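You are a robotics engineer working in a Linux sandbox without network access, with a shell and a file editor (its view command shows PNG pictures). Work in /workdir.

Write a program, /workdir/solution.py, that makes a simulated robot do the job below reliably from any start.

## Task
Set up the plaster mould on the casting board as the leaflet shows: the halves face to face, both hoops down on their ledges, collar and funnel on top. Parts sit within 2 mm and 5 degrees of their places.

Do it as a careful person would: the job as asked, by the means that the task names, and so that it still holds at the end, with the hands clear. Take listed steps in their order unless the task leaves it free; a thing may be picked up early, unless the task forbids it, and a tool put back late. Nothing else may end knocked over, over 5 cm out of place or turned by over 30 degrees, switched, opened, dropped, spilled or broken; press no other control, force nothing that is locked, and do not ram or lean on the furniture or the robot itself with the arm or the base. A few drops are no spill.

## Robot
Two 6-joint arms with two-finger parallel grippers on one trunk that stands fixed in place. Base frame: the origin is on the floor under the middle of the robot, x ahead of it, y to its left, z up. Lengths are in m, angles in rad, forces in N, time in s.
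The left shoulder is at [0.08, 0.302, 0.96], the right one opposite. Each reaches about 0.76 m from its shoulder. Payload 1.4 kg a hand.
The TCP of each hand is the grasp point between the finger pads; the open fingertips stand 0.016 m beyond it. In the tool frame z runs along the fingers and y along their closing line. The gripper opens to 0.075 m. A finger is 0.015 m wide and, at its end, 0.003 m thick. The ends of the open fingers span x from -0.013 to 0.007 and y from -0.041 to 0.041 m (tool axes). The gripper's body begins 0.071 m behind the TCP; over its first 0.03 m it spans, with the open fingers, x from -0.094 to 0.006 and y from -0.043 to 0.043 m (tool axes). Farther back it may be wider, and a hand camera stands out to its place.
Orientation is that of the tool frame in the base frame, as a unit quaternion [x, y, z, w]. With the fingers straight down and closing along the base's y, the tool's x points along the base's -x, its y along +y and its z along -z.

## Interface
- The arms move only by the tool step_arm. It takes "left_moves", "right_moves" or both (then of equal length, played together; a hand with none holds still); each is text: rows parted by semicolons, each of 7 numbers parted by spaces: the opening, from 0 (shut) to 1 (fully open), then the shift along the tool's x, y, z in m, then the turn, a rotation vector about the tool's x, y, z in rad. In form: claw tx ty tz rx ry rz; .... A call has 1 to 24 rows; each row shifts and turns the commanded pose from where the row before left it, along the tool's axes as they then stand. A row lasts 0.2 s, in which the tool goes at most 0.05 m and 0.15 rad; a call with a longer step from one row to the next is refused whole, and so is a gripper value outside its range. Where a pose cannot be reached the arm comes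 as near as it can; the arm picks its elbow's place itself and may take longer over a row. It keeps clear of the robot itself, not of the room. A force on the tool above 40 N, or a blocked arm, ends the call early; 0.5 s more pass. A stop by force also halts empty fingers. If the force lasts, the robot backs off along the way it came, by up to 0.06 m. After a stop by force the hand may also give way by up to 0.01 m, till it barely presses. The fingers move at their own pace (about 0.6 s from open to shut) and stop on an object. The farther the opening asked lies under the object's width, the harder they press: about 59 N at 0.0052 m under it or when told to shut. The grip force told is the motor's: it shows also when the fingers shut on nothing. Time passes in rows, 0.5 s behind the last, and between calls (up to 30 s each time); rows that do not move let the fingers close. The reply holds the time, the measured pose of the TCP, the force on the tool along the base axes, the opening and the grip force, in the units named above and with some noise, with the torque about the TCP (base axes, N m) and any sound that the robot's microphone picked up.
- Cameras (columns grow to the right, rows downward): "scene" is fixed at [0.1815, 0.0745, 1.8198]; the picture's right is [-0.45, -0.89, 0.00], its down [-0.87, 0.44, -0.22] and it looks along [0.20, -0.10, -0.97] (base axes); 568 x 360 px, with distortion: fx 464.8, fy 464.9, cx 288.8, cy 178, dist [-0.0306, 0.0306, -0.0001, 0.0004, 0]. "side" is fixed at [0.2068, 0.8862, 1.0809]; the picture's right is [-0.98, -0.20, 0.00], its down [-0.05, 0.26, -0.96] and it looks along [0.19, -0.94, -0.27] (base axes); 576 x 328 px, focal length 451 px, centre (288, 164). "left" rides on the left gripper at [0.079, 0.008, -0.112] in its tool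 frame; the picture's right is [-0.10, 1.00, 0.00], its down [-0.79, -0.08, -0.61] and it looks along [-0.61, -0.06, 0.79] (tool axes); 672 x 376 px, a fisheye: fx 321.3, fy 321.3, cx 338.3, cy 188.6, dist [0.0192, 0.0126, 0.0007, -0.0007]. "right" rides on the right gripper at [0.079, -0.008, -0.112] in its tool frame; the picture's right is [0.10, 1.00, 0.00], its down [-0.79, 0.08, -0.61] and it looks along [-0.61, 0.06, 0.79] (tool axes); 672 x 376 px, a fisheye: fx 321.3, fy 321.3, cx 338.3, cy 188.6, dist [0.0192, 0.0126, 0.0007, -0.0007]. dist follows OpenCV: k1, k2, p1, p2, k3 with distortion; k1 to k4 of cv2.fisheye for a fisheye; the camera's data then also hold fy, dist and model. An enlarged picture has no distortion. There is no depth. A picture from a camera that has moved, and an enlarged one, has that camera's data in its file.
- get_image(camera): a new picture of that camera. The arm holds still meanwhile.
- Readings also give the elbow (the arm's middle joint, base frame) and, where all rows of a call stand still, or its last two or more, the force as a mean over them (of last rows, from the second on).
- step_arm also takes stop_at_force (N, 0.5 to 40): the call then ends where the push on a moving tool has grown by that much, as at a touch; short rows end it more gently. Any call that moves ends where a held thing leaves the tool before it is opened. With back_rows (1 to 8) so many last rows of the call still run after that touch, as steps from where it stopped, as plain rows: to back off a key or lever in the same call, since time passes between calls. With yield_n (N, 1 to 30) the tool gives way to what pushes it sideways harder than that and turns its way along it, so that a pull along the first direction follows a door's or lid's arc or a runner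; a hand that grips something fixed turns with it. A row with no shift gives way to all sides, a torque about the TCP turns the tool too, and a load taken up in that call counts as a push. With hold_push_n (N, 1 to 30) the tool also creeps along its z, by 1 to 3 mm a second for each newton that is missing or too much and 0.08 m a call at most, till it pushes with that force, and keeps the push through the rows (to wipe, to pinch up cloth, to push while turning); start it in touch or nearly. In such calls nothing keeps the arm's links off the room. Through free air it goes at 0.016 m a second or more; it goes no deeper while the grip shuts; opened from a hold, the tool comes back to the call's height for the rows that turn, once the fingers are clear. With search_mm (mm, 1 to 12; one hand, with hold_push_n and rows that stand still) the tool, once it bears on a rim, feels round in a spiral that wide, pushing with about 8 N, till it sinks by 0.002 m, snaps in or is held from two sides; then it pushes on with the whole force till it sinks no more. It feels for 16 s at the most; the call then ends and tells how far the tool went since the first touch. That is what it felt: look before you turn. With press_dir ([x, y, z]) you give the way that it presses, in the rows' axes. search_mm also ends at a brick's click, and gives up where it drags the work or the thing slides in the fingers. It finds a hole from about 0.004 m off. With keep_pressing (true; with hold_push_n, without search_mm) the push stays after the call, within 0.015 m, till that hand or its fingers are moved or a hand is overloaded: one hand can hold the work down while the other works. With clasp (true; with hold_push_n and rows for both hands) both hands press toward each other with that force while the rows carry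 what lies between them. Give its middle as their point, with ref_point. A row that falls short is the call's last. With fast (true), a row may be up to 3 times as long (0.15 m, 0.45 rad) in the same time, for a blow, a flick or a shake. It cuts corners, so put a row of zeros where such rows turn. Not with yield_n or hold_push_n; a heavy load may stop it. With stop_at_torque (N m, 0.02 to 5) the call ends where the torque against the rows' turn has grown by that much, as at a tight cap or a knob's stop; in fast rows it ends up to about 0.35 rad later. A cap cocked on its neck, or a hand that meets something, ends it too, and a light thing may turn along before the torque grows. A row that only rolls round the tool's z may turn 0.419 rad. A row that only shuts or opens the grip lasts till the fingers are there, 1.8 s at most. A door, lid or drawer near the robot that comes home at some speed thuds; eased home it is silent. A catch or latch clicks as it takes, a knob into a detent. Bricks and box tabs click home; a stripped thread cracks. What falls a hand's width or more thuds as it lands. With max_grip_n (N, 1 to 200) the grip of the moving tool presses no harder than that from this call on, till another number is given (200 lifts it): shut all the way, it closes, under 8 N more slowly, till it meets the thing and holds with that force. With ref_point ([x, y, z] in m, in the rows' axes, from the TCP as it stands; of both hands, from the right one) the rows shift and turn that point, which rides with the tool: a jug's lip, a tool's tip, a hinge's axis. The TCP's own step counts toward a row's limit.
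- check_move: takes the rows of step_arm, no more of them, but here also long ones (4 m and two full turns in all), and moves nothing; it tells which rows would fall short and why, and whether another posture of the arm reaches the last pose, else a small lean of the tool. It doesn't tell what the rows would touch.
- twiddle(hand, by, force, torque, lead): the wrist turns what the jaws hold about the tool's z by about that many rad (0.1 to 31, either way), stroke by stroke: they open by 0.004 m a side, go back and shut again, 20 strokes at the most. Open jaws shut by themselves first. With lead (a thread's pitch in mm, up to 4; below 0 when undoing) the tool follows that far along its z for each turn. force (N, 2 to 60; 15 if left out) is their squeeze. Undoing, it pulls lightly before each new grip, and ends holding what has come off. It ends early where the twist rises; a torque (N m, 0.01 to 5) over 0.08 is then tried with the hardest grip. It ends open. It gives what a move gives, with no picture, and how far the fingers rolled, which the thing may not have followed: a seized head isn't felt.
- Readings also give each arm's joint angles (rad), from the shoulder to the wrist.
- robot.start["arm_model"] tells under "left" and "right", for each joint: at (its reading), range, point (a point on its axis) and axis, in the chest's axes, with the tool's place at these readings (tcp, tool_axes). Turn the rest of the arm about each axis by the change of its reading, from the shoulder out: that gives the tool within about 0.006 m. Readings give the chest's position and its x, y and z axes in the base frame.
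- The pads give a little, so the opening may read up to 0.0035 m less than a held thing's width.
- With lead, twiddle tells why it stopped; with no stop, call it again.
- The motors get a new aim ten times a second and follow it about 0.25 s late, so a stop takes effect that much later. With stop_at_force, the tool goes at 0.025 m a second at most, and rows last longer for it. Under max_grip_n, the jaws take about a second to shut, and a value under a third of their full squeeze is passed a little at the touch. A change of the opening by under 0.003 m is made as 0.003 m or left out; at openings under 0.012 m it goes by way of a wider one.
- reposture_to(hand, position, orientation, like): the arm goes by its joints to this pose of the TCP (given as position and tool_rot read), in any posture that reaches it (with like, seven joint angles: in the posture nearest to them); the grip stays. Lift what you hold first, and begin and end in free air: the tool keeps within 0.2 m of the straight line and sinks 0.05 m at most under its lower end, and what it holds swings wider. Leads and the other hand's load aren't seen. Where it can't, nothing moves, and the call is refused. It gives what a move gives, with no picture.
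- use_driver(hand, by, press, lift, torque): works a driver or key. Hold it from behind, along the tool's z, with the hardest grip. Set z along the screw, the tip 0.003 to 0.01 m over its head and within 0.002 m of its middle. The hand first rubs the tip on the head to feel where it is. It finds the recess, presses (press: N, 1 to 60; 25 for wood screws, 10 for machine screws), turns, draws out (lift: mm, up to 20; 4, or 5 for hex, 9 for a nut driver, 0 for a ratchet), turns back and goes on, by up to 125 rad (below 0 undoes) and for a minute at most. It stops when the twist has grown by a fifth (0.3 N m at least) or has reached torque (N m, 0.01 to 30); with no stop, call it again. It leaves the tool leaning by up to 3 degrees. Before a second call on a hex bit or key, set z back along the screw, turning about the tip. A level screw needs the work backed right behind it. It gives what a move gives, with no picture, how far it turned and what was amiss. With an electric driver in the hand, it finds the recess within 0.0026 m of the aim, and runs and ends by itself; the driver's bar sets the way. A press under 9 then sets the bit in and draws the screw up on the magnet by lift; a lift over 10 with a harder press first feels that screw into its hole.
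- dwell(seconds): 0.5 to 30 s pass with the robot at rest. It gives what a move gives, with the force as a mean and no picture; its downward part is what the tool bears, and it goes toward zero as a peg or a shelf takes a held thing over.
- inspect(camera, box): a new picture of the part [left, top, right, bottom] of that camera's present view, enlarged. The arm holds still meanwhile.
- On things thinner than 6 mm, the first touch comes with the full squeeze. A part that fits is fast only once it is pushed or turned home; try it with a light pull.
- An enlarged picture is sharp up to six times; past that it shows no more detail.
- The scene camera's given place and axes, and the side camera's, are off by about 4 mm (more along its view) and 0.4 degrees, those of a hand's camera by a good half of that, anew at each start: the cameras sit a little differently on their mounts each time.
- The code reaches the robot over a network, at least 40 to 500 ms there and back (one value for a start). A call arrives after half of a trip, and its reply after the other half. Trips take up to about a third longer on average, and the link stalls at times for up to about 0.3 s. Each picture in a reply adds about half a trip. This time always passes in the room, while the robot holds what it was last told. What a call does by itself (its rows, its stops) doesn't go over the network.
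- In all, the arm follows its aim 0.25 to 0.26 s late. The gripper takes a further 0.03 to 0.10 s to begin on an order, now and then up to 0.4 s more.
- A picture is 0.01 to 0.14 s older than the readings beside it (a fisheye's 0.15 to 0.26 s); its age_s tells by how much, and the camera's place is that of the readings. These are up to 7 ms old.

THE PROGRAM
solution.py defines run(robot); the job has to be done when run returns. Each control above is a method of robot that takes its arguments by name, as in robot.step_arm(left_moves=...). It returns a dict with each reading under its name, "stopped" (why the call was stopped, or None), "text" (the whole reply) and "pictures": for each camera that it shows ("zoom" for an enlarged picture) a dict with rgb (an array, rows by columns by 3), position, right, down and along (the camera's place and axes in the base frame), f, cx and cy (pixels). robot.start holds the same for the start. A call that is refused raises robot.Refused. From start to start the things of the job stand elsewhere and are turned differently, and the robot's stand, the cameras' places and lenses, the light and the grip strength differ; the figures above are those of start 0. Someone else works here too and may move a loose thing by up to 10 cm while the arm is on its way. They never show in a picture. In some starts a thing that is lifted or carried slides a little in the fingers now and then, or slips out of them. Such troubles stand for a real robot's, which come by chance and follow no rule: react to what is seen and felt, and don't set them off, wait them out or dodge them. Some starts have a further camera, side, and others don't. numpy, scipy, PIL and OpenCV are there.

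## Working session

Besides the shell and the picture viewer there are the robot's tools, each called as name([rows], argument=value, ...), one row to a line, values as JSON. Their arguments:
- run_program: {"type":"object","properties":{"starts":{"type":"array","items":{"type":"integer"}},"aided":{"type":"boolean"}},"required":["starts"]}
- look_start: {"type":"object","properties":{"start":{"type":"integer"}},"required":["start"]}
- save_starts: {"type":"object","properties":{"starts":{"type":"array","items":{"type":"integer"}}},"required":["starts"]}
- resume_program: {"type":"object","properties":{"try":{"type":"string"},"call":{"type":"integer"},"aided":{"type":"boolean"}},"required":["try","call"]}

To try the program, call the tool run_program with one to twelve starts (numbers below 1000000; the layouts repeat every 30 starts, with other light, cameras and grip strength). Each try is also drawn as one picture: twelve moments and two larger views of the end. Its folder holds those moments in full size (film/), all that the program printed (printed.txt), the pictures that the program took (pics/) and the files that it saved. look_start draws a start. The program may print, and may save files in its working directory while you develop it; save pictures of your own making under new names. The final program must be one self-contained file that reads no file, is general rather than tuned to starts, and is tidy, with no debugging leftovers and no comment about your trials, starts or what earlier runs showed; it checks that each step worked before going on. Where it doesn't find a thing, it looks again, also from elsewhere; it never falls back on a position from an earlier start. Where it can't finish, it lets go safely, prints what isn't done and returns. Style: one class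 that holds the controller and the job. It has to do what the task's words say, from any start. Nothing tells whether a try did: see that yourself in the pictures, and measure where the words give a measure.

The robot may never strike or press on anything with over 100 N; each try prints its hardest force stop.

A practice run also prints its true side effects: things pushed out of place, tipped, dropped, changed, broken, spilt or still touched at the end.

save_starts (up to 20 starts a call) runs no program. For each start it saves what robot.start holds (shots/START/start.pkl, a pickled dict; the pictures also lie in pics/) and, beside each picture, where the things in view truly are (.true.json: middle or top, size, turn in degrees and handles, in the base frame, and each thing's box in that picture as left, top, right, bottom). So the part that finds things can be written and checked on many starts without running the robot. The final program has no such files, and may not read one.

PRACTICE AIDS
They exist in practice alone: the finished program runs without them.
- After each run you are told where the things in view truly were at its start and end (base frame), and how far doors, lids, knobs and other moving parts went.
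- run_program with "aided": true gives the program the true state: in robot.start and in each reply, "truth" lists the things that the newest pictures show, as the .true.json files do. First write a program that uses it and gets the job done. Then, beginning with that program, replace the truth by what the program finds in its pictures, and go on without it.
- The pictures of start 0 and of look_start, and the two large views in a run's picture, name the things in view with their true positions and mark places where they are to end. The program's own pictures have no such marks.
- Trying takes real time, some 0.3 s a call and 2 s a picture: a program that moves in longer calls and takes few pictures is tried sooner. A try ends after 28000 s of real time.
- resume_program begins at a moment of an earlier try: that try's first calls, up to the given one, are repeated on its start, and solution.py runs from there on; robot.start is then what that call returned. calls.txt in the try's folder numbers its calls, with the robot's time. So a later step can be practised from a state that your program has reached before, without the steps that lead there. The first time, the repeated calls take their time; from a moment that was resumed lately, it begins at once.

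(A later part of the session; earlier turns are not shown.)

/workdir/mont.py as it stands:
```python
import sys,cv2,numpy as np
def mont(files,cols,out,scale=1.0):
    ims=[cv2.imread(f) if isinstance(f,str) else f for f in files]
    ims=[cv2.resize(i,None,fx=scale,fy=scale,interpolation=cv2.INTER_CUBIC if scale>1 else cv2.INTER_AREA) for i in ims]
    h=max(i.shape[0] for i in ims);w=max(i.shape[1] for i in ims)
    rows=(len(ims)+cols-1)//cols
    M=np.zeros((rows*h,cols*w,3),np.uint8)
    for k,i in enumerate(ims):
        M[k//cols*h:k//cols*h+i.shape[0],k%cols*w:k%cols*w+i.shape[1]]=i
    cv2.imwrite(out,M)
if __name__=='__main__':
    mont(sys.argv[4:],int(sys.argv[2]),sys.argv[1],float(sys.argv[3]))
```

```bash
cd /workdir && md5sum solution.py /tmp/solution_final_d.py; grep -n -i -E "truth|debug|trial|open\(|pickle|imwrite|imread|\.save|TODO|earlier run|layout|start [0-9]" solution.py; echo ---; grep -n "#" solution.py; echo ---; sed -n 1,32p solution.py; echo ...; sed -n 1945,1995p solution.py
```

```text
b0771875c134e0cf205bbc6fb4c133eb  solution.py
b0771875c134e0cf205bbc6fb4c133eb  /tmp/solution_final_d.py
---
18:# ---------------------------------------------------------------- poses
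80:# ---------------------------------------------------------------- how things look
93:# ---------------------------------------------------------------- solids and rays
175:# ---------------------------------------------------------------- pictures
401:# ---------------------------------------------------------------- searching a picture
522:# ---------------------------------------------------------------- the kit (mm; origins at the middle of the underside)
592:# ---------------------------------------------------------------- the arms
597:# The joints' range is LIMITS @ joints <= BOUNDS; the last row lets the wrist bend less when the arm is stretched.
613:# What the pictures teach about an arm, six numbers each: joint offsets, sag per torque, play, a passing joint error,
614:# a nudge of the arm's base and one of the camera on its mount.
731:# ---------------------------------------------------------------- the hand (mm, tool frame)
733:# Sections of a finger from its tip back: z, the span along x, thickness.
793:# ---------------------------------------------------------------- how the parts are held and where they go
1000:    # ------------------------------------------------------------ where the arms are
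1048:    # ------------------------------------------------------------ moving
1239:    # ------------------------------------------------------------ the filter
1283:    # ------------------------------------------------------------ measuring with the hands' cameras
1424:    # ------------------------------------------------------------ finding things
1568:    # ------------------------------------------------------------ planning
1747:    # ------------------------------------------------------------ the job
---
"""Sets up the plaster mould on its casting board: foot, both halves, blue hoop, red hoop, collar, funnel."""
from copy import copy
from itertools import chain, product
from types import SimpleNamespace as Record

import cv2
import numpy as np
from scipy.linalg import block_diag
from scipy.spatial.transform import Rotation

MM = 0.001
DEG = np.pi / 180
TABLE = 0.75
UP = np.array([0.0, 0.0, 1.0])
DOWNWARD = np.diag([-1.0, 1, -1])


# ---------------------------------------------------------------- poses

def turn(axis, angle):
    """Rotation matrices about a coordinate axis (0, 1 or 2), for one angle or an array of them."""
    angle = np.asarray(angle, float)
    i, j = (axis + 1) % 3, (axis + 2) % 3
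    out = np.zeros(angle.shape + (3, 3))
    out[..., axis, axis] = 1
    out[..., i, i] = out[..., j, j] = np.cos(angle)
    out[..., j, i] = np.sin(angle)
    out[..., i, j] = -np.sin(angle)
    return out


def pose(place=(0, 0, 0), axes=np.eye(3)):
...
            thing = arm.thing
            if thing and not self.holds(arm):
                thing.arm = arm.thing = None
                self.fallen.add(thing.kind)
                self.lose(thing)
            if arm.target and not arm.parked:
                arm.target.failures.append((arm.hand, arm.grip.holding))
                if not arm.thing:
                    self.work_jaws(arm, arm.grip.opening)
                self.rise(arm, np.clip(TABLE + 0.2 - self.tool(arm)[2, 3], 5 * MM, 60 * MM))
            if arm.thing and not arm.parked:
                self.loosen([arm.thing], in_pads(3 * MM, 4 * DEG))
                self.look(arm)

    def abandon(self, arm):
        """Lowers the held part on the spot until something bears it, and lets go."""
        thing, start = arm.thing, self.tool(arm)
        drop = carry(thing.pose, thing.shape.corners)[:, 2].min() - TABLE
        self.attempt(self.lower, arm, lambda height: shifted(start, (height - drop) * UP), drop, -2 * MM, False)
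        self.attempt(self.let_go, arm, HOVER)
        self.fallen.add(thing.kind)
        self.lose(thing)

    def attempt(self, step, *arguments):
        try:
            step(*arguments)
        except (RuntimeError, ValueError, self.robot.Refused) as trouble:
            print(f"Trouble: {trouble}.")
            return False
        return True

    def run(self):
        setbacks = 0
        for _ in range(MOST_MOVES):
            if not self.undone() or setbacks > MOST_SETBACKS:
                break
            if not self.attempt(self.advance):
                setbacks += 1 + 2 * bool(self.lost())
                self.attempt(self.draw_back)
        for arm in self.arms:
            for _ in range(3):
                if arm.thing and not self.attempt(self.deliver, arm, None):
                    self.attempt(self.draw_back)
            if arm.thing:
                self.attempt(self.abandon, arm)
            self.attempt(self.park, arm)
        print("Not set up: " + ", ".join(self.undone()) + "." if self.undone() else "The mould is set up.")


def run(robot):
    MouldJob(robot).run()
```

View /workdir/runs/070_start270/film.png

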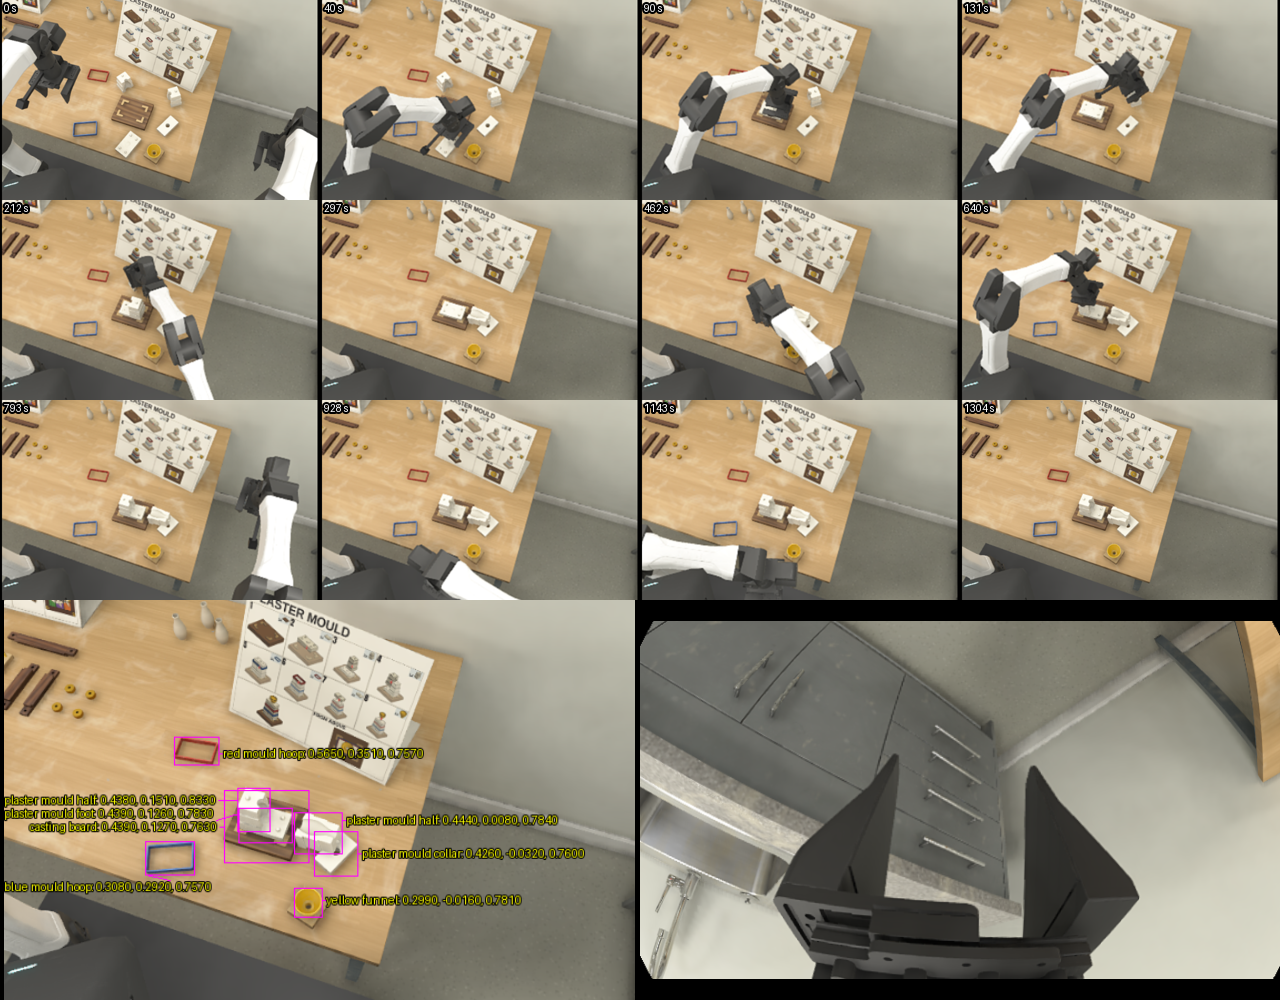

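```bash
cd /workdir && cat src/j_job.py
```

```text
    # ------------------------------------------------------------ the job

    def approach(self, arm, target, subject):
        """Goes to a pose that depends on what is seen; while the arm is little known, it looks from farther back."""
        centres, radii = self.spheres(arm)
        for _ in range(3):
            goal = hover = self.joints_for(arm, target())
            needed, bodies = min(2.5 * self.doubt(arm), 60 * MM), self.obstacles(arm)
            for back in (0.03, 0.06, 0.09, 0.12):
                if needed < 8 * MM or clearance(carry(self.tool(arm, hover), centres), radii, bodies, 0.1) > needed:
                    break
                hover = displaced(arm.hand, goal, -back * forward(arm.hand, goal)[:3, 2])
            if self.margin(arm, goal) < 0:
                raise RuntimeError(f"the {arm.hand} arm can't reach the {subject.kind}")
            self.travel(arm, hover)
            self.sight(arm, subject)
            if hover is goal:
                break

    def lower(self, arm, above, start, end, free=True):
        """Goes down in short steps, each aimed anew; False if the tool strays or something holds it up."""
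        for height in np.linspace(start, end, int((start - end) / (7 * MM)) + 2)[1:]:
            self.glide(arm, above(height), 3.5 * MM, free)
            off = self.offset(arm, above(height))
            if off[2] < -(11 if free else 6) * MM or free and size(off[:2]) > 6 * MM:
                return False
        return True

    def pick(self, arm, thing, grip):
        """Takes a part up. An arm's first visit only shows how far its joints are off, so the plan is made anew."""
        self.park(self.other(arm))
        arm.opening, arm.target, arm.grip = grip.opening, thing, grip
        lift, known = max(KIT[thing.kind].rise * thing.mounted, 32 * MM + KIT[thing.kind].rest), arm.mount is not None

        def above(height):
            return shifted(thing.pose @ grip.taking, height * UP)

        self.approach(arm, lambda: above(HOVER), thing)
        if not known:
            return
        self.settle(arm, above(HOVER), 5 * MM, 1)
        self.glide(arm, above(24 * MM))
        self.sight(arm, thing)
        self.settle(arm, above(24 * MM), 2.5 * MM, 2)
        down = self.lower(arm, above, 24 * MM, MM / 2)
        self.sight(arm, thing)
        if down:
            self.settle(arm, above(MM / 2), 1.2 * MM, free=False)
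        if self.miss(arm, above(0)) > 4 * MM:
            raise RuntimeError(f"the fingers didn't get down round the {thing.kind}")
        self.work_jaws(arm, 0.0)
        if not self.holds(arm):
            self.lose(thing)
            raise RuntimeError(f"the fingers didn't close on the {thing.kind}")
        self.note_holder(thing)
        thing.arm, thing.mounted, arm.thing = arm, False, thing
        in_hand = between_pads(inverse(self.tool(arm)) @ thing.pose, grip.holding)
        spread = in_pads(MM, DEG) + in_air(0.5 * MM, 0.8 * DEG) + in_air(0.005, 0.25) * grip.twist
        self.put(thing, self.tool(arm) @ in_hand, spread)
        self.rise(arm, lift, 6 * MM)
        self.look(arm)

    def let_go(self, arm, rise):
        """Opens the fingers and draws the hand up, clear of the part."""
        thing = arm.thing
        thing.arm = arm.thing = None
        self.put(thing, thing.pose, in_air(1.5 * MM, 1.5 * DEG))
        self.work_jaws(arm, arm.grip.opening)
        self.rise(arm, rise)

    def set_down(self, arm, plan):
        thing, ready = arm.thing, 4 * MM
        release = plan.spot @ plan.grip.holding @ thing.in_hand

        def above(height):
            return shifted(release, height * UP) @ inverse(thing.in_hand)

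        self.travel(arm, self.joints_for(arm, above(30 * MM)))
        self.look(arm)
        self.lower(arm, above, 30 * MM, ready)
        self.settle(arm, above(ready), 1.5 * MM)
        if not self.lower(arm, above, ready, -2.5 * MM, free=False) and self.offset(arm, above(0))[2] < -5 * MM:
            raise RuntimeError(f"the {thing.kind} couldn't be set down")
        self.let_go(arm, HOVER)
        thing.relayed = False
        if tilt(plan.spot) > DEG:
            self.fallen.add(thing.kind)
        else:
            thing.rest = np.eye(4)
        landed = shifted(plan.spot, (thing.pose - release)[:3, 3] * [1, 1, 0])
        self.put(thing, landed, on_table(2 * MM, 3 * DEG) + self.leeway(thing) / 3)
        self.sight(arm, thing)

    def check_seat(self, thing, arms=()):
        """Looks whether a part on the stack has gone home: from where these arms are, then from elsewhere."""
        def nearest_seat():
            return min(self.seats(thing.kind), key=lambda seat: size(gap(seat, thing.pose) * MISS_WEIGHTS))

        seat, released = nearest_seat(), thing.pose
        self.loosen(self.stack(), on_table(0.7 * MM, 0.5 * DEG))
        viewers = chain(arms, self.look_round(carry(seat, thing.shape.middle[None])[0]))
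        if not any(self.shows_on_mould(arm, thing, seat, released) for arm in viewers):
            self.lose(thing)
            raise RuntimeError(f"the {thing.kind} doesn't show on the mould")
        seat = nearest_seat()
        off = gap(np.eye(4), inverse(seat) @ thing.pose)
        if size(off[:2]) > min(1.4 + 0.3 * thing.alarms, 2) * MM or abs(off[2]) > 1.8 * MM or size(off[3:5]) > 3 * DEG:
            thing.alarms += 1
            raise RuntimeError(f"the {thing.kind} didn't go home")
        self.put(thing, levelled(thing.pose, seat[2, 3]), on_table(0.3 * MM, 0.3 * DEG))
        thing.placed = True

    def seek_on_mould(self, thing):
        """A part that isn't on the table may lie on the stack."""
        for seat in () if thing is self.board else self.seats(thing.kind)[:1 + (thing.kind == "half")]:
            thing.pose, thing.mounted = seat, True
            if self.attempt(self.check_seat, thing) or thing.pose is not None:
                return
        raise RuntimeError(f"the {thing.kind} can't be found")

    def place(self, arm, index):
        """Lines the held part up over a seat, lowers it home and lets go; a second half comes in from the side."""
        thing, kit = arm.thing, KIT[arm.thing.kind]
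        second, ready = bool(self.placed(thing.kind)), kit.entry + 4 * MM

        def above(height):
            seat = self.seats(thing.kind)[index]
            place = way_in(height, second) + min(height / kit.entry, 1) * short_of(seat, arm.hand, second)
            return seat @ pose(place) @ inverse(thing.in_hand)

        def line_up(height, within, looks):
            for _ in range(looks):
                self.sight(arm, self.board)
                if not within < self.miss(arm, above(height)) < 5 * MM + height / 2:
                    break
                self.settle(arm, above(height), 0.7 * within)

        self.approach(arm, lambda: above(kit.rise), self.board)
        self.settle(arm, above(kit.rise), 2 * MM)
        if self.lower(arm, above, kit.rise, ready):
            line_up(ready, MM, 3)
        if self.miss(arm, above(ready)) > 4 * MM:
            raise RuntimeError(f"the {thing.kind} couldn't be lined up")
        down = self.lower(arm, above, ready, 1.5 * MM, False)
        self.loosen(self.stack(), on_table(0.7 * MM, 0.5 * DEG))
        if down:
            line_up(1.5 * MM, 0.8 * MM, 2)
        off = self.offset(arm, above(0))
        if size(off[:2]) > 2.5 * MM or off[2] < -4.5 * MM or size(off[3:5]) > 4 * DEG:
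            raise RuntimeError(f"the {thing.kind} caught on its way down")
        thing.mounted = True
        if not self.attempt(self.let_go, arm, max(kit.rise, 35 * MM)):
            self.draw_back()
        self.check_seat(thing, [arm])

    def deliver(self, arm, due):
        """Takes the held part to its seat, or else to a place on the table from which it can be taken anew."""
        thing = arm.thing
        failed = sum(holding is arm.grip.holding for _, holding in thing.failures)
        if thing.kind == due and not thing.relayed and failed < 3:
            costs = self.seat_costs(arm, thing, self.present_grips(arm, np.eye(4)[None]), 0.0)[:, 0]
            if np.isfinite(costs.min()):
                return self.place(arm, int(costs.argmin()))
        releases = KIT[thing.kind].releases
        takes, plan = [(arm, self.present_grips(arm, releases), np.zeros(len(releases)))], None
        if thing.kind == due:
            plan = self.plan_relay(thing, takes)
        elif thing.kind in AFTER_HALVES and due == "half":
            plan = self.with_halves().plan_relay(thing, takes)
        plan = plan or self.plan_relay(thing, takes, onward=False)
        if plan:
            self.set_down(arm, plan)
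        elif failed < 2:
            raise RuntimeError(f"there is no room to set the {thing.kind} down")
        else:
            self.abandon(arm)

    def undone(self):
        return [kind for i, kind in enumerate(STEPS) if len(self.placed(kind)) <= STEPS[:i].count(kind)]

    def advance(self):
        """Does the next thing that is due."""
        if not self.surveys or self.lost():
            self.survey()
        due = self.undone()[0]
        missing = [thing for thing in self.lost() if thing.kind in ("board", due)]
        for arm in self.arms:
            if arm.thing:
                return self.deliver(arm, None if missing else due)
        if missing:
            return self.seek_on_mould(missing[0])
        plan = self.plan_clearing() or self.plan_pick(due)
        plan.thing.relayed = plan.spot is not None
        self.pick(plan.arm, plan.thing, plan.grip)

    def draw_back(self):
        """Frees each hand from wherever a step broke off, and looks how what it still holds now sits in it."""
        for arm in self.arms:
            thing = arm.thing
            if thing and not self.holds(arm):
                thing.arm = arm.thing = None
                self.fallen.add(thing.kind)
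                self.lose(thing)
            if arm.target and not arm.parked:
                arm.target.failures.append((arm.hand, arm.grip.holding))
                if not arm.thing:
                    self.work_jaws(arm, arm.grip.opening)
                self.rise(arm, np.clip(TABLE + 0.2 - self.tool(arm)[2, 3], 5 * MM, 60 * MM))
            if arm.thing and not arm.parked:
                self.loosen([arm.thing], in_pads(3 * MM, 4 * DEG))
                self.look(arm)

    def abandon(self, arm):
        """Lowers the held part on the spot until something bears it, and lets go."""
        thing, start = arm.thing, self.tool(arm)
        drop = carry(thing.pose, thing.shape.corners)[:, 2].min() - TABLE
        self.attempt(self.lower, arm, lambda height: shifted(start, (height - drop) * UP), drop, -2 * MM, False)
        self.attempt(self.let_go, arm, HOVER)
        self.fallen.add(thing.kind)
        self.lose(thing)

    def attempt(self, step, *arguments):
        try:
            step(*arguments)
        except (RuntimeError, ValueError, self.robot.Refused) as trouble:
            print(f"Trouble: {trouble}.")
            return False
        return True

    def run(self):
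        setbacks = 0
        for _ in range(MOST_MOVES):
            if not self.undone() or setbacks > MOST_SETBACKS:
                break
            if not self.attempt(self.advance):
                setbacks += 1 + 2 * bool(self.lost())
                self.attempt(self.draw_back)
        for arm in self.arms:
            for _ in range(3):
                if arm.thing and not self.attempt(self.deliver, arm, None):
                    self.attempt(self.draw_back)
            if arm.thing:
                self.attempt(self.abandon, arm)
            self.attempt(self.park, arm)
        print("Not set up: " + ", ".join(self.undone()) + "." if self.undone() else "The mould is set up.")


def run(robot):
    MouldJob(robot).run()
```

```bash
cd /workdir && cat src/h_sight.py
```

```text
    # ------------------------------------------------------------ the filter

    def put(self, thing, frame, spread):
        """Gives a part a pose and a fresh uncertainty, cut loose from the rest of the filter."""
        thing.pose = frame
        if thing.arm:
            thing.in_hand = inverse(self.tool(thing.arm)) @ frame
        self.covariance[thing.slot] = self.covariance[:, thing.slot] = 0
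        self.covariance[thing.slot, thing.slot] = np.diag(spread ** 2)

    def loosen(self, things, spread):
        """Allows for these parts having moved as one."""
        motion = np.zeros((len(self.covariance), 6))
        for thing in things:
            arm = thing.in_hand[:3, 3] - PAD_DEPTH * UP if thing.arm else thing.pose[:3, 3] - things[0].pose[:3, 3]
            motion[thing.slot] = lever(arm) * spread
        self.covariance += motion @ motion.T

    def absorb(self, result):
        gain = self.covariance @ result.rates.T
        step = gain @ result.pull
        self.covariance -= gain @ result.firmness @ gain.T
        self.covariance = (self.covariance + self.covariance.T) / 2
        for arm in self.arms:
            arm.model += step[arm.slot]
        for thing in self.things:
            if thing.arm:
                thing.in_hand = nudged(thing.in_hand, step[thing.slot])
                thing.pose = self.tool(thing.arm) @ thing.in_hand
            elif thing.pose is not None:
                thing.pose = nudged(thing.pose, step[thing.slot])

    def stack(self):
        return [self.board] + [thing for thing in self.things if thing.mounted]

    def lost(self):
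        return [thing for thing in self.things if thing.pose is None and not thing.mounted and thing is not self.holder]

    def lose(self, thing):
        """Gives up a part's pose; what is mounted on the board keeps its place on it."""
        for rider in self.stack()[1:] if thing is self.board and thing.pose is not None else []:
            rider.on_board, rider.pose = inverse(thing.pose) @ rider.pose, None
        thing.pose, thing.mounted, thing.placed = None, False, False

    # ------------------------------------------------------------ measuring with the hands' cameras

    def picture(self, camera, region):
        return make_view(self.robot.inspect(camera=camera, box=[int(edge) for edge in region])["pictures"]["zoom"])

    def eye(self, arm):
        return self.tool(arm) @ nudged(arm.mount, arm.model[MOUNT])

    def scenery(self):
        return [self.table] + [self.easel] * bool(self.easel)

    def match(self, view, arm, subjects):
        """Fits some parts, or else the fingers, in a hand camera's picture; the filter gives the prior."""
        tool, tool_rates = self.tool(arm), self.tool_rates(arm)
        view.pose = self.eye(arm)
        eye_rates = lever(view.pose[:3, 3] - tool[:3, 3]) @ tool_rates
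        eye_rates[:, arm.slot][:, MOUNT] = in_parent(tool)
        bodies = [Record(shape=hand_shape(arm.width, not subjects), pose=tool)]
        rates, free = [eye_rates, tool_rates], [0]
        for thing in subjects + [t for t in self.things if t.pose is not None and not among(t, subjects)]:
            traced = len(bodies) <= len(subjects)
            if traced or thing.arm is arm:
                free.append(len(bodies))
                rates.append(lever(thing.pose[:3, 3] - tool[:3, 3]) @ tool_rates * (thing.arm is arm))
                rates[-1][:, thing.slot] = in_parent(tool) if thing.arm is arm else np.eye(6)
            bodies.append(Record(shape=thing.shape if traced else untraced(thing.shape), pose=thing.pose))
        rates = np.concatenate(rates)
        prior = rates @ self.covariance @ rates.T + np.diag(np.r_[np.zeros(6), np.tile(PICTURE_NOISE, len(free))] ** 2)
        radius = min(3 * pixel_spread(view, bodies[:len(subjects) + 1], prior), 130)
        radii = (15, 9, 5, 3) if radius > 45 else (9, 5, 3)
        result = fit(view, bodies + self.scenery(), free, prior, radii, coarse=int(radius) * (radius > 9))
        result.rates = rates
        return result

    def measure(self, view, arm, subjects):
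        """Feeds the filter with those of the parts that show where they should; notes on each how well it showed."""
        while subjects:
            result = self.match(view, arm, subjects)
            for thing, count, support in zip(subjects, result.counts[1:], result.supports[1:]):
                thing.count, thing.support = count, support * (count >= 15)
            shown = [thing for thing in subjects if thing.count >= 15]
            if not shown:
                return
            worst = min(shown, key=lambda thing: thing.support)
            if worst.support >= SEEN:
                return self.absorb(result)
            subjects = [thing for thing in shown if thing is not worst]

    def likeliest(self, view, arm, thing, guesses, spread):
        """That guess at a part's pose which suits the picture best, and its fit."""
        before, covariance, fits = thing.pose, self.covariance.copy(), []
        for guess in guesses:
            self.put(thing, guess, spread)
            fits.append((guess, self.match(view, arm, [thing])))
        self.put(thing, before, spread)
        self.covariance = covariance
        return max(fits, key=lambda pair: pair[1].merits[1])

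    def reconsider(self, view, arm, thing, guesses, spread):
        """Where a part shows poorly, takes a guess at its pose instead if that suits the picture clearly better."""
        tracked = self.match(view, arm, [thing])
        if tracked.supports[1] >= 0.75:
            return False
        guess, found = self.likeliest(view, arm, thing, guesses, spread)
        better = (found.merits[1] > max(tracked.merits[1], 20) + 8 + 0.15 * tracked.counts[1]
                  and found.supports[1] > min(tracked.supports[1] + 0.2, 0.8))
        if better:
            self.put(thing, guess, spread)
        return better

    def measure_load(self, view, arm):
        """Measures the held part, and seeks it more widely if it may have slid or, like the funnel, sit askew."""
        thing = arm.thing
        spread = in_pads(5 * MM, 4 * DEG) + in_air(0.7 * MM, DEG) + in_air(0.005, 0.25) * arm.grip.twist
        spread += in_air(2 * MM, 2.5 * DEG) * (thing.kind == "funnel")
        self.loosen([thing], in_pads(0.5 * MM, 0.4 * DEG) + in_air(0.002, 0.05) * arm.grip.twist)
        pads = self.tool(arm) @ pose(PAD_DEPTH * UP)
        guesses = pads @ pose(axes=turn(1, np.array([0, -10, 10, -20, 20]) * DEG)) @ inverse(pads) @ thing.pose
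        self.reconsider(view, arm, thing, guesses, spread)
        self.measure(view, arm, [thing])

    def measure_standing(self, view, arm):
        """Measures what stands in view; where none of it shows as expected, the arm is doubted first."""
        things = self.standing()
        for thing in things:
            self.loosen([thing], on_table(0.1 * MM, 0.08 * DEG))
        self.measure(view, arm, things)
        if sum(thing.count >= 30 for thing in things) > 1 and all(thing.support < SEEN for thing in things):
            passing = np.arange(arm.slot.start, arm.slot.stop)[PASSING]
            self.covariance[passing, passing] += (0.8 * DEG) ** 2
            self.measure(view, arm, things)

    def look(self, arm):
        """Takes a picture with a hand's camera and measures the hand, what it holds and what stands in view."""
        self.come_to_rest(arm)
        view = self.picture(arm.hand, HAND_VIEW)
        if arm.mount is None:
            arm.mount = inverse(forward(arm.hand, arm.read)) @ view.pose
        if arm.thing:
            self.measure_load(view, arm)
        elif self.covariance.diagonal()[arm.slot][MOUNT].max() > (0.5 * MM) ** 2:
            result = self.match(view, arm, [])
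            if result.supports[0] > 0.55:
                self.absorb(result)
        self.measure_standing(view, arm)
        view.pose = self.eye(arm)
        return view

    def absent(self, subject):
        """A part that should have shown in the last look but didn't. The stack moves as a whole or loses its top."""
        stack = self.stack()
        shows = any(thing.support >= SEEN for thing in stack)
        if not (shows if subject is self.board else subject.support >= SEEN):
            return subject
        firm = [thing for thing in stack if thing.kind != stack[-1].kind] if shows else stack[1:]
        suspects = (thing for thing in self.standing() if thing.count >= 60 and thing.support < 0.25)
        return next((thing for thing in suspects if thing.alarms < 2 and not among(thing, firm)), None)

    def alternatives(self, thing):
        """Other poses for a loose part, and their spread: a half may face another way, a fallen part be propped up."""
        if thing.kind == "half" and tilt(thing.pose) < 10 * DEG:
            yield thing.pose @ pose(axes=turn(2, np.array([90, 180, 270]) * DEG)), on_table(3 * MM, 4 * DEG)
        if thing.kind in self.fallen:
            yield propped(thing.shape, thing.pose), in_air(3 * MM, 4 * DEG)

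    def sight(self, arm, subject):
        """Looks, and makes sure that a part, and whatever else is in view, is where it is thought to be."""
        view = self.look(arm)
        if arm.thing and arm.thing.support < SEEN and arm.thing.count >= 15:
            arm.thing.relayed = True
            raise RuntimeError(f"the {arm.thing.kind} doesn't show in the fingers as it should")
        for guesses, spread in self.alternatives(subject) if subject.support < 0.75 and not subject.mounted else ():
            if self.reconsider(view, arm, subject, guesses, spread):
                self.measure(view, arm, [subject])
                raise RuntimeError(f"the {subject.kind} lies otherwise than it seemed")
        if gone := self.absent(subject):
            gone.alarms += 1
            self.lose(gone)
            self.search(view, arm)
            raise RuntimeError(f"the {gone.kind} isn't where it was")

    # ------------------------------------------------------------ finding things

    def located(self):
        return [thing for thing in self.things if thing.pose is not None and thing is not self.holder]

    def groups_of(self, thing):
        """For each way in which a lost part may rest, the bodies that go with it, in its frame on the table."""
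        riders = [Record(shape=rider.shape, pose=rider.on_board, thing=rider)
                  for rider in self.stack()[1:] if thing is self.board]
        rests = KIT[thing.kind].rests[:None if thing.kind in self.fallen else 1]
        return [[Record(shape=thing.shape, pose=rest, thing=thing)] + riders for rest in rests]

    def leeway(self, thing):
        """How far off the level a part may lie: one that has fallen may have landed partly on something else."""
        return np.array([0, 0, 3 * MM, 4 * DEG, 4 * DEG, 0]) * (thing.kind in self.fallen)

    def fit_group(self, view, group, frame, others):
        """Fits bodies that keep their places within one frame, which lies roughly as given on the table."""
        bodies = [Record(shape=body.shape, pose=frame @ body.pose) for body in group]
        spread = on_table(6 * MM, 8 * DEG) + self.leeway(group[0].thing)
        motion = np.concatenate([np.zeros((6, 6))] + [lever(b.pose[:3, 3] - frame[:3, 3]) * spread for b in bodies])
        noise = np.r_[0, 0, 0.006 * (view.pose[2, 3] - TABLE), np.zeros(3), np.tile(PICTURE_NOISE, len(group))]
        free, prior = list(range(len(bodies))), motion @ motion.T + np.diag(noise ** 2)
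        results = [fit(view, bodies + others, free, prior, (12, 7, 4, 3), coarse) for coarse in (0, 28)]
        result = max(results, key=lambda r: r.supports[0])
        fitted = Record(**{**vars(view), "pose": result.eye})
        middle = carry(result.poses[0], group[0].shape.middle[None])[0]
        seen_at = on_level(view, [project(fitted, middle)[0]], middle[2])[0]
        found = shifted(result.poses[0], seen_at - middle) @ inverse(group[0].pose)
        return Record(frame=found if tilt(found) > 5 * DEG else levelled(found, TABLE), group=group,
                      count=result.counts[0], support=result.supports[0],
                      quality=result.supports[0] + 0.4 * result.creases[0],
                      whole=within(view, project(fitted, carry(result.poses[0], group[0].shape.corners))[0]).all())

    def adopt(self, group, frame, doubt):
        for body in group:
            self.put(body.thing, frame @ body.pose, on_table(0.4 * MM, 0.3 * DEG))
        thing = group[0].thing
        thing.rest = group[0].pose
        self.loosen([body.thing for body in group], on_table(doubt, 1.5 * DEG) + self.leeway(thing))
        self.note_holder(thing)

    def note_holder(self, thing):
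        """The holder looks like the table; it shows where it is by the funnel that stands in it."""
        if thing.kind == "funnel" and not thing.mounted and tilt(thing.pose) < 20 * DEG:
            self.holder.pose = levelled(thing.pose, TABLE)

    def search(self, view, arm=None):
        """Looks all over a picture for the parts that are lost. A hand's camera needn't show the last of them whole."""
        labels, doubt = paint_labels(view), 3 * MM + (self.doubt(arm) if arm else 0)
        in_the_way = [Record(shape=hand_shape(arm.width, False), pose=self.tool(arm))] if arm else []
        for paints, needed in SEARCH_ORDER:
            while sought := {thing.kind: thing for thing in self.lost() if KIT[thing.kind].paint == paints[0]}:
                known = self.scenery()[1:] + self.located() + in_the_way
                hidden = silhouette(view, known, 2) | ~silhouette(view, [self.table])
                mask = np.isin(labels, [PAINTS.index(paint) for paint in paints]) & ~hidden
                evidence, guesses = np.where(hidden, 0.4, mask).astype(np.float32), []
                groups = [group for thing in sought.values() for group in self.groups_of(thing)]
                for patch in blobs(cv2.morphologyEx(mask.astype(np.uint8), cv2.MORPH_CLOSE, np.ones((5, 5))), 400)[:3]:
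                    for group in groups:
                        yaws = yaws_of(group[0].thing.kind, group[0].pose, 7.5 * DEG)
                        found = likely_poses(view, evidence, patch, group, group[0].shape.solids[0].paint, yaws)
                        guesses += [(score, frame, group) for score, frame in peaks(found)]
                guesses.sort(key=lambda guess: -guess[0])
                fits = [self.fit_group(view, group, frame, known + [self.table])
                        for score, frame, group in guesses[:max(10, 3 * len(groups))] if score > 0.4]
                good = [found for found in fits if found.support > needed and found.count > 30]
                best = max(good, key=lambda found: found.quality, default=None)
                if not best or len(in_the_way) > 6:
                    break
                if best.whole or arm and len(self.lost()) == 1:
                    self.adopt(best.group, best.frame, doubt)
                else:
                    in_the_way += [Record(shape=body.shape, pose=best.frame @ body.pose) for body in best.group]

    def search_scene(self):
        """Finds everything anew through the scene camera: an overview, then close-ups."""
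        whole = self.robot.start["pictures"]["scene"]
        extent = np.array(whole["rgb"].shape[1::-1])
        overview = self.picture("scene", [0, 0, *extent])
        labels = paint_labels(overview)
        self.table = find_table(overview, labels) or self.table
        self.easel = find_easel(overview, labels) or self.easel
        if self.table is None:
            raise RuntimeError("the table isn't in view")

        def patches(known, margin):
            found = strange_patches(overview, labels, self.table, self.scenery()[1:] + known, margin)
            found = [(np.linalg.norm(on_level(overview, p)[:, :2] - WORK_MIDDLE, axis=1).min(), p) for p in found]
            return [patch for distance, patch in sorted(found, key=lambda pair: pair[0]) if distance < 0.55]

        for thing in self.located():
            if not thing.arm and not thing.mounted:
                self.lose(thing)
        for patch in patches([], 4):
            if self.lost() and (~silhouette(overview, self.located(), 4)[patch[:, 1], patch[:, 0]]).sum() >= 45:
                corners = (np.array([patch.min(0), patch.max(0)]) - overview.centre) * whole["f"] / overview.f
                middle = corners.mean(0) + [whole["cx"], whole["cy"]]
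                half = np.maximum(np.ptp(corners, axis=0) / 2 + 14, 31)
                self.search(self.picture("scene", np.clip([middle - half, middle + half], 0, extent).ravel()))
        self.clutter = [slab("unknown", on_level(overview, patch), 0, CLUTTER_HEIGHT)
                        for patch in patches(self.standing(), 10)]

    def survey(self):
        """Finds the parts with the arms out of the way; what the scene camera misses, the hands' cameras seek."""
        for arm in self.arms:
            self.park(arm)
        self.search_scene()
        self.surveys += 1
        for arm in self.arms:
            for lookout in LOOKOUTS[(self.surveys - 1) % len(LOOKOUTS)]:
                if self.lost() and not arm.thing:
                    self.travel(arm, lookout)
                    self.search(self.look(arm), arm)
            self.park(arm)
        self.fallen |= {thing.kind for thing in self.lost() if thing is not self.board}

    def look_round(self, place):
        """Takes each free hand in turn, the nearer first, to where its camera has a place in full view."""
        lean, yaw = np.mgrid[0:41:10, 0:360:20].reshape(2, -1) * DEG
        axes = turn(2, yaw) @ turn(1, -lean) @ DOWNWARD
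        tools = pose(place - VIEWING * axes[:, :, 2], axes)
        bodies = self.surroundings() + [TRUNK, TABLE_LEVEL]
        room = clearance(carry(tools, hand_points(FULL_OPENING)), HAND.radii, bodies)
        for arm in sorted(self.arms, key=lambda arm: size(self.tool(arm)[:3, 3] - place)):
            costs = np.where(room > 20 * MM + 2 * self.doubt(arm), self.reach_costs(arm, tools, 0 * UP), np.inf)
            if not arm.thing and np.isfinite(costs.min()):
                self.park(self.other(arm))
                self.travel(arm, self.joints_for(arm, tools[costs.argmin()]))
                yield arm

    def shows_on_mould(self, arm, thing, seat, released):
        """Seeks a part at its seat or where it was let go, then caught askew above its seat."""
        self.put(thing, seat, in_air(MM, DEG))
        view = self.look(arm)
        caught = np.concatenate([shifted(seat, share * KIT[thing.kind].entry * UP) @ ASKEW for share in (0.5, 1.2)])
        for guesses, spread, needed in (([seat, released], in_air(1.2 * MM, 1.2 * DEG), SEEN),
                                        (caught, in_air(4 * MM, 5 * DEG), 0.7)):
            self.put(thing, self.likeliest(view, arm, thing, guesses, spread)[0], spread)
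            self.measure(view, arm, [thing])
            if thing.count < 40 or thing.support >= needed and thing.pose[2, 3] > seat[2, 3] - 4 * MM:
                return thing.count >= 40
        return False
```

```bash
cd /workdir && cat replay.py; cat lg.sh; ls runs/070_start270/pics | wc -l; ls runs/070_start270/pics | tr '\n' ' ' | cut -c1-3000
```

```text
import sys,pickle,json,glob,time,re,zlib
from solution import *
np.set_printoptions(suppress=True,linewidth=200,precision=2)
UN=np.array([MM]*3+[DEG]*3)
START=pickle.load(open('/workdir/shots/0/start.pkl','rb'))
def pic(f):
    j=json.load(open(f));j['rgb']=cv2.imread(f[:-4]+'png')[:,:,::-1];return j
class Replay(MouldJob):
    def __init__(self,run,n):
        super().__init__(Record(start=START))
        d='/workdir/runs/'+run
        s=pickle.loads(zlib.decompress(open(f'{d}/s{n:03d}.pkz','rb').read()))
        fresh=self.things
        self.arms,self.things,self.covariance,self.table,self.easel,self.clutter=(s[k] for k in ('arms','things','covariance','table','easel','clutter'))
        for t,f in zip(self.things,fresh):
            t.shape=SHAPES[t.kind]
            for k,v in vars(f).items(): vars(t).setdefault(k,v)
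        self.board,self.holder=self.things[:2];self.arm=[a for a in self.arms if a.hand==s['arm']][0]
        self.view=make_view(pic(sorted(glob.glob(d+'/pics/*_zoom.json'),key=lambda f:int(f.split('/')[-1].split('_')[0]))[n-1]));self.drawn=[];self.surveys=1
    def picture(self,camera,region): return self.view
    def come_to_rest(self,arm): pass
    def absorb(self,r):
        self.drawn.append(r.edges);super().absorb(r)
    def predicted(self,name):
        v=self.view;v.pose=self.eye(self.arm)
        b=[Record(shape=t.shape,pose=t.pose) for t in self.things if t.pose is not None];n=len(b)
        e=expected_edges(v,b+[Record(shape=hand_shape(self.arm.width,False),pose=self.tool(self.arm))]+self.scenery(),range(n))
        e.found=np.ones(len(e.pixels),bool);self.dump(name,[e])
    def dump(self,name,edges=None):
        im=np.ascontiguousarray(self.view.rgb[:,:,::-1].astype(np.uint8))
        for e in edges or self.drawn:
            for u,ok,o in zip(e.pixels,e.found,e.outline):
                cv2.circle(im,tuple(np.round(u*8).astype(int)),11,((0,200,0) if o else (255,120,0)) if ok else ((0,0,255) if o else (255,0,255)),-1,cv2.LINE_AA,3)
        cv2.imwrite(name,im)
    def report(self,t0,h0):
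        a=self.arm
        return ' '.join(['tool',str(gap(t0,self.tool(a))/UN)]+[f"{t.kind}{'*'*bool(t.arm)}:{t.count}/{t.support:.2f}" for t in self.things if t.pose is not None and t.count>=15]+(['slid',str(gap(h0,a.thing.in_hand)/UN)] if a.thing else []))
    def again(self):
        a=self.arm;t0,h0=self.tool(a),a.thing and a.thing.in_hand
        self.look(a);return self.report(t0,h0)
if __name__=='__main__':
    for n in sys.argv[2:]:
        j=Replay(sys.argv[1],int(n))
        if j.arm.mount is not None: j.predicted(f'/tmp/p{n}.png')
        print(n,j.again());j.dump(f'/tmp/f{n}.png')
#!/bin/bash
# lg.sh run pattern nth before after
f=runs/$1/log.txt; n=$(grep -n -E "$2" $f | sed -n "${3:-1}p" | cut -d: -f1); a=$((n-${4:-10})); [ $a -lt 1 ] && a=1
sed -n "$a,$((n+${5:-3}))p" $f | sed -E 's/ +/ /g; s/\[ /[/g; s/ \]/]/g' | cut -c1-${W:-210}
380
000_left.json 000_left.png 000_right.json 000_right.png 000_scene.json 000_scene.png 000_side.json 000_side.png 004_zoom.json 004_zoom.png 005_zoom.json 005_zoom.png 006_zoom.json 006_zoom.png 007_zoom.json 007_zoom.png 009_zoom.json 009_zoom.png 010_zoom.json 010_zoom.png 011_zoom.json 011_zoom.png 013_zoom.json 013_zoom.png 014_zoom.json 014_zoom.png 018_zoom.json 018_zoom.png 022_zoom.json 022_zoom.png 025_zoom.json 025_zoom.png 029_zoom.json 029_zoom.png 036_zoom.json 036_zoom.png 041_zoom.json 041_zoom.png 046_zoom.json 046_zoom.png 054_zoom.json 054_zoom.png 058_zoom.json 058_zoom.png 063_zoom.json 063_zoom.png 068_zoom.json 068_zoom.png 074_zoom.json 074_zoom.png 081_zoom.json 081_zoom.png 084_zoom.json 084_zoom.png 092_zoom.json 092_zoom.png 097_zoom.json 097_zoom.png 100_zoom.json 100_zoom.png 111_zoom.json 111_zoom.png 115_zoom.json 115_zoom.png 120_zoom.json 120_zoom.png 128_zoom.json 128_zoom.png 131_zoom.json 131_zoom.png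 134_zoom.json 134_zoom.png 138_zoom.json 138_zoom.png 144_zoom.json 144_zoom.png 149_zoom.json 149_zoom.png 152_zoom.json 152_zoom.png 162_zoom.json 162_zoom.png 168_zoom.json 168_zoom.png 173_zoom.json 173_zoom.png 181_zoom.json 181_zoom.png 186_zoom.json 186_zoom.png 193_zoom.json 193_zoom.png 196_zoom.json 196_zoom.png 200_zoom.json 200_zoom.png 203_zoom.json 203_zoom.png 204_zoom.json 204_zoom.png 205_zoom.json 205_zoom.png 207_zoom.json 207_zoom.png 208_zoom.json 208_zoom.png 209_zoom.json 209_zoom.png 213_zoom.json 213_zoom.png 217_zoom.json 217_zoom.png 220_zoom.json 220_zoom.png 221_zoom.json 221_zoom.png 222_zoom.json 222_zoom.png 223_zoom.json 223_zoom.png 224_zoom.json 224_zoom.png 226_zoom.json 226_zoom.png 230_zoom.json 230_zoom.png 240_zoom.json 240_zoom.png 246_zoom.json 246_zoom.png 247_zoom.json 247_zoom.png 248_zoom.json 248_zoom.png 249_zoom.json 249_zoom.png 250_zoom.json 250_zoom.png 251_zoom.json 251_zoom.png 252_zoom.json 252_zoom.png 256_zoom.json 256_zoom.png 259_zoom.json 259_zoom.png 262_zoom.json 262_zoom.png 268_zoom.json 268_zoom.png 271_zoom.json 271_zoom.png 274_zoom.json 274_zoom.png 280_zoom.json 280_zoom.png 286_zoom.json 286_zoom.png 289_zoom.json 289_zoom.png 295_zoom.json 295_zoom.png 299_zoom.json 299_zoom.png 300_zoom.json 300_zoom.png 301_zoom.json 301_zoom.png 302_zoom.json 302_zoom.png 304_zoom.json 304_zoom.png 305_zoom.json 305_zoom.png 306_zoom.json 306_zoom.png 309_zoom.json 309_zoom.png 312_zoom.json 312_zoom.png 316_zoom.json 316_zoom.png 321_zoom.json 321_zoom.png 324_zoom.json 324_zoom.png 330_zoom.json 330_zoom.png 333_zoom.json 333_zoom.png 340_zoom.json 340_zoom.png 345_zoom.json 345_zoom.png 348_zoom.json 348_zoom.png 355_zoom.json 355_zoom.png 358_zoom.json 358_zoom.png 363_zoom.json 363_zoom.png 368_zoom.json 368_zoom.png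 372_zoom.json 372_zoom.png 379_zoom.json 379_zoom.png 384_zoom.json 384_zoom.png 385_zoom.json 385_zoom.png 386_zoom.json 386_zoom.png 387_zoom.json 387_zoom.png 388_zoom.json 388_zoom.png 389_zoom.json 389_zoom.png 393_zoom.json 393_zoom.png
```

```bash
cd /workdir && sed -n 160,212p runs/070_start270/calls.txt | tr '\n' ';'; P=runs/070_start270/pics; python3 mont.py /tmp/m.png 4 0.5 $P/{152,162,168,173,181,186,193,196,200,203,204,205}_zoom.png; python3 -c "
import cv2;print(cv2.imread('$P/186_zoom.png').shape)"
```

```text
160 271.5 s dwell;161 271.8 s inspect;162 274.6 s step_arm;163 276.0 s dwell;164 276.3 s inspect;165 281.1 s step_arm;166 282.4 s dwell;167 282.8 s inspect;168 288.9 s step_arm;169 293.6 s step_arm;170 293.9 s inspect;171 295.2 s inspect;172 296.8 s inspect;173 297.6 s inspect;174 298.2 s inspect;175 299.3 s inspect;176 305.5 s step_arm;177 310.6 s step_arm;178 311.9 s dwell;179 312.3 s inspect;180 316.2 s step_arm;181 317.6 s dwell;182 317.9 s inspect;183 323.6 s step_arm;184 328.5 s step_arm;185 328.8 s inspect;186 330.0 s inspect;187 331.5 s inspect;188 332.2 s inspect;189 332.9 s inspect;190 333.9 s inspect;191 340.5 s step_arm;192 345.2 s step_arm;193 346.6 s dwell;194 346.9 s inspect;195 349.5 s step_arm;196 351.0 s step_arm;197 352.4 s step_arm;198 354.0 s step_arm;199 355.4 s step_arm;200 357.2 s step_arm;201 359.9 s step_arm;202 361.2 s dwell;203 361.6 s inspect;204 364.9 s step_arm;205 367.9 s step_arm;206 372.0 s step_arm;207 375.7 s step_arm;208 376.1 s inspect;209 377.4 s inspect;210 380.0 s inspect;211 381.8 s inspect;212 384.0 s inspect;(672, 672, 3)
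```

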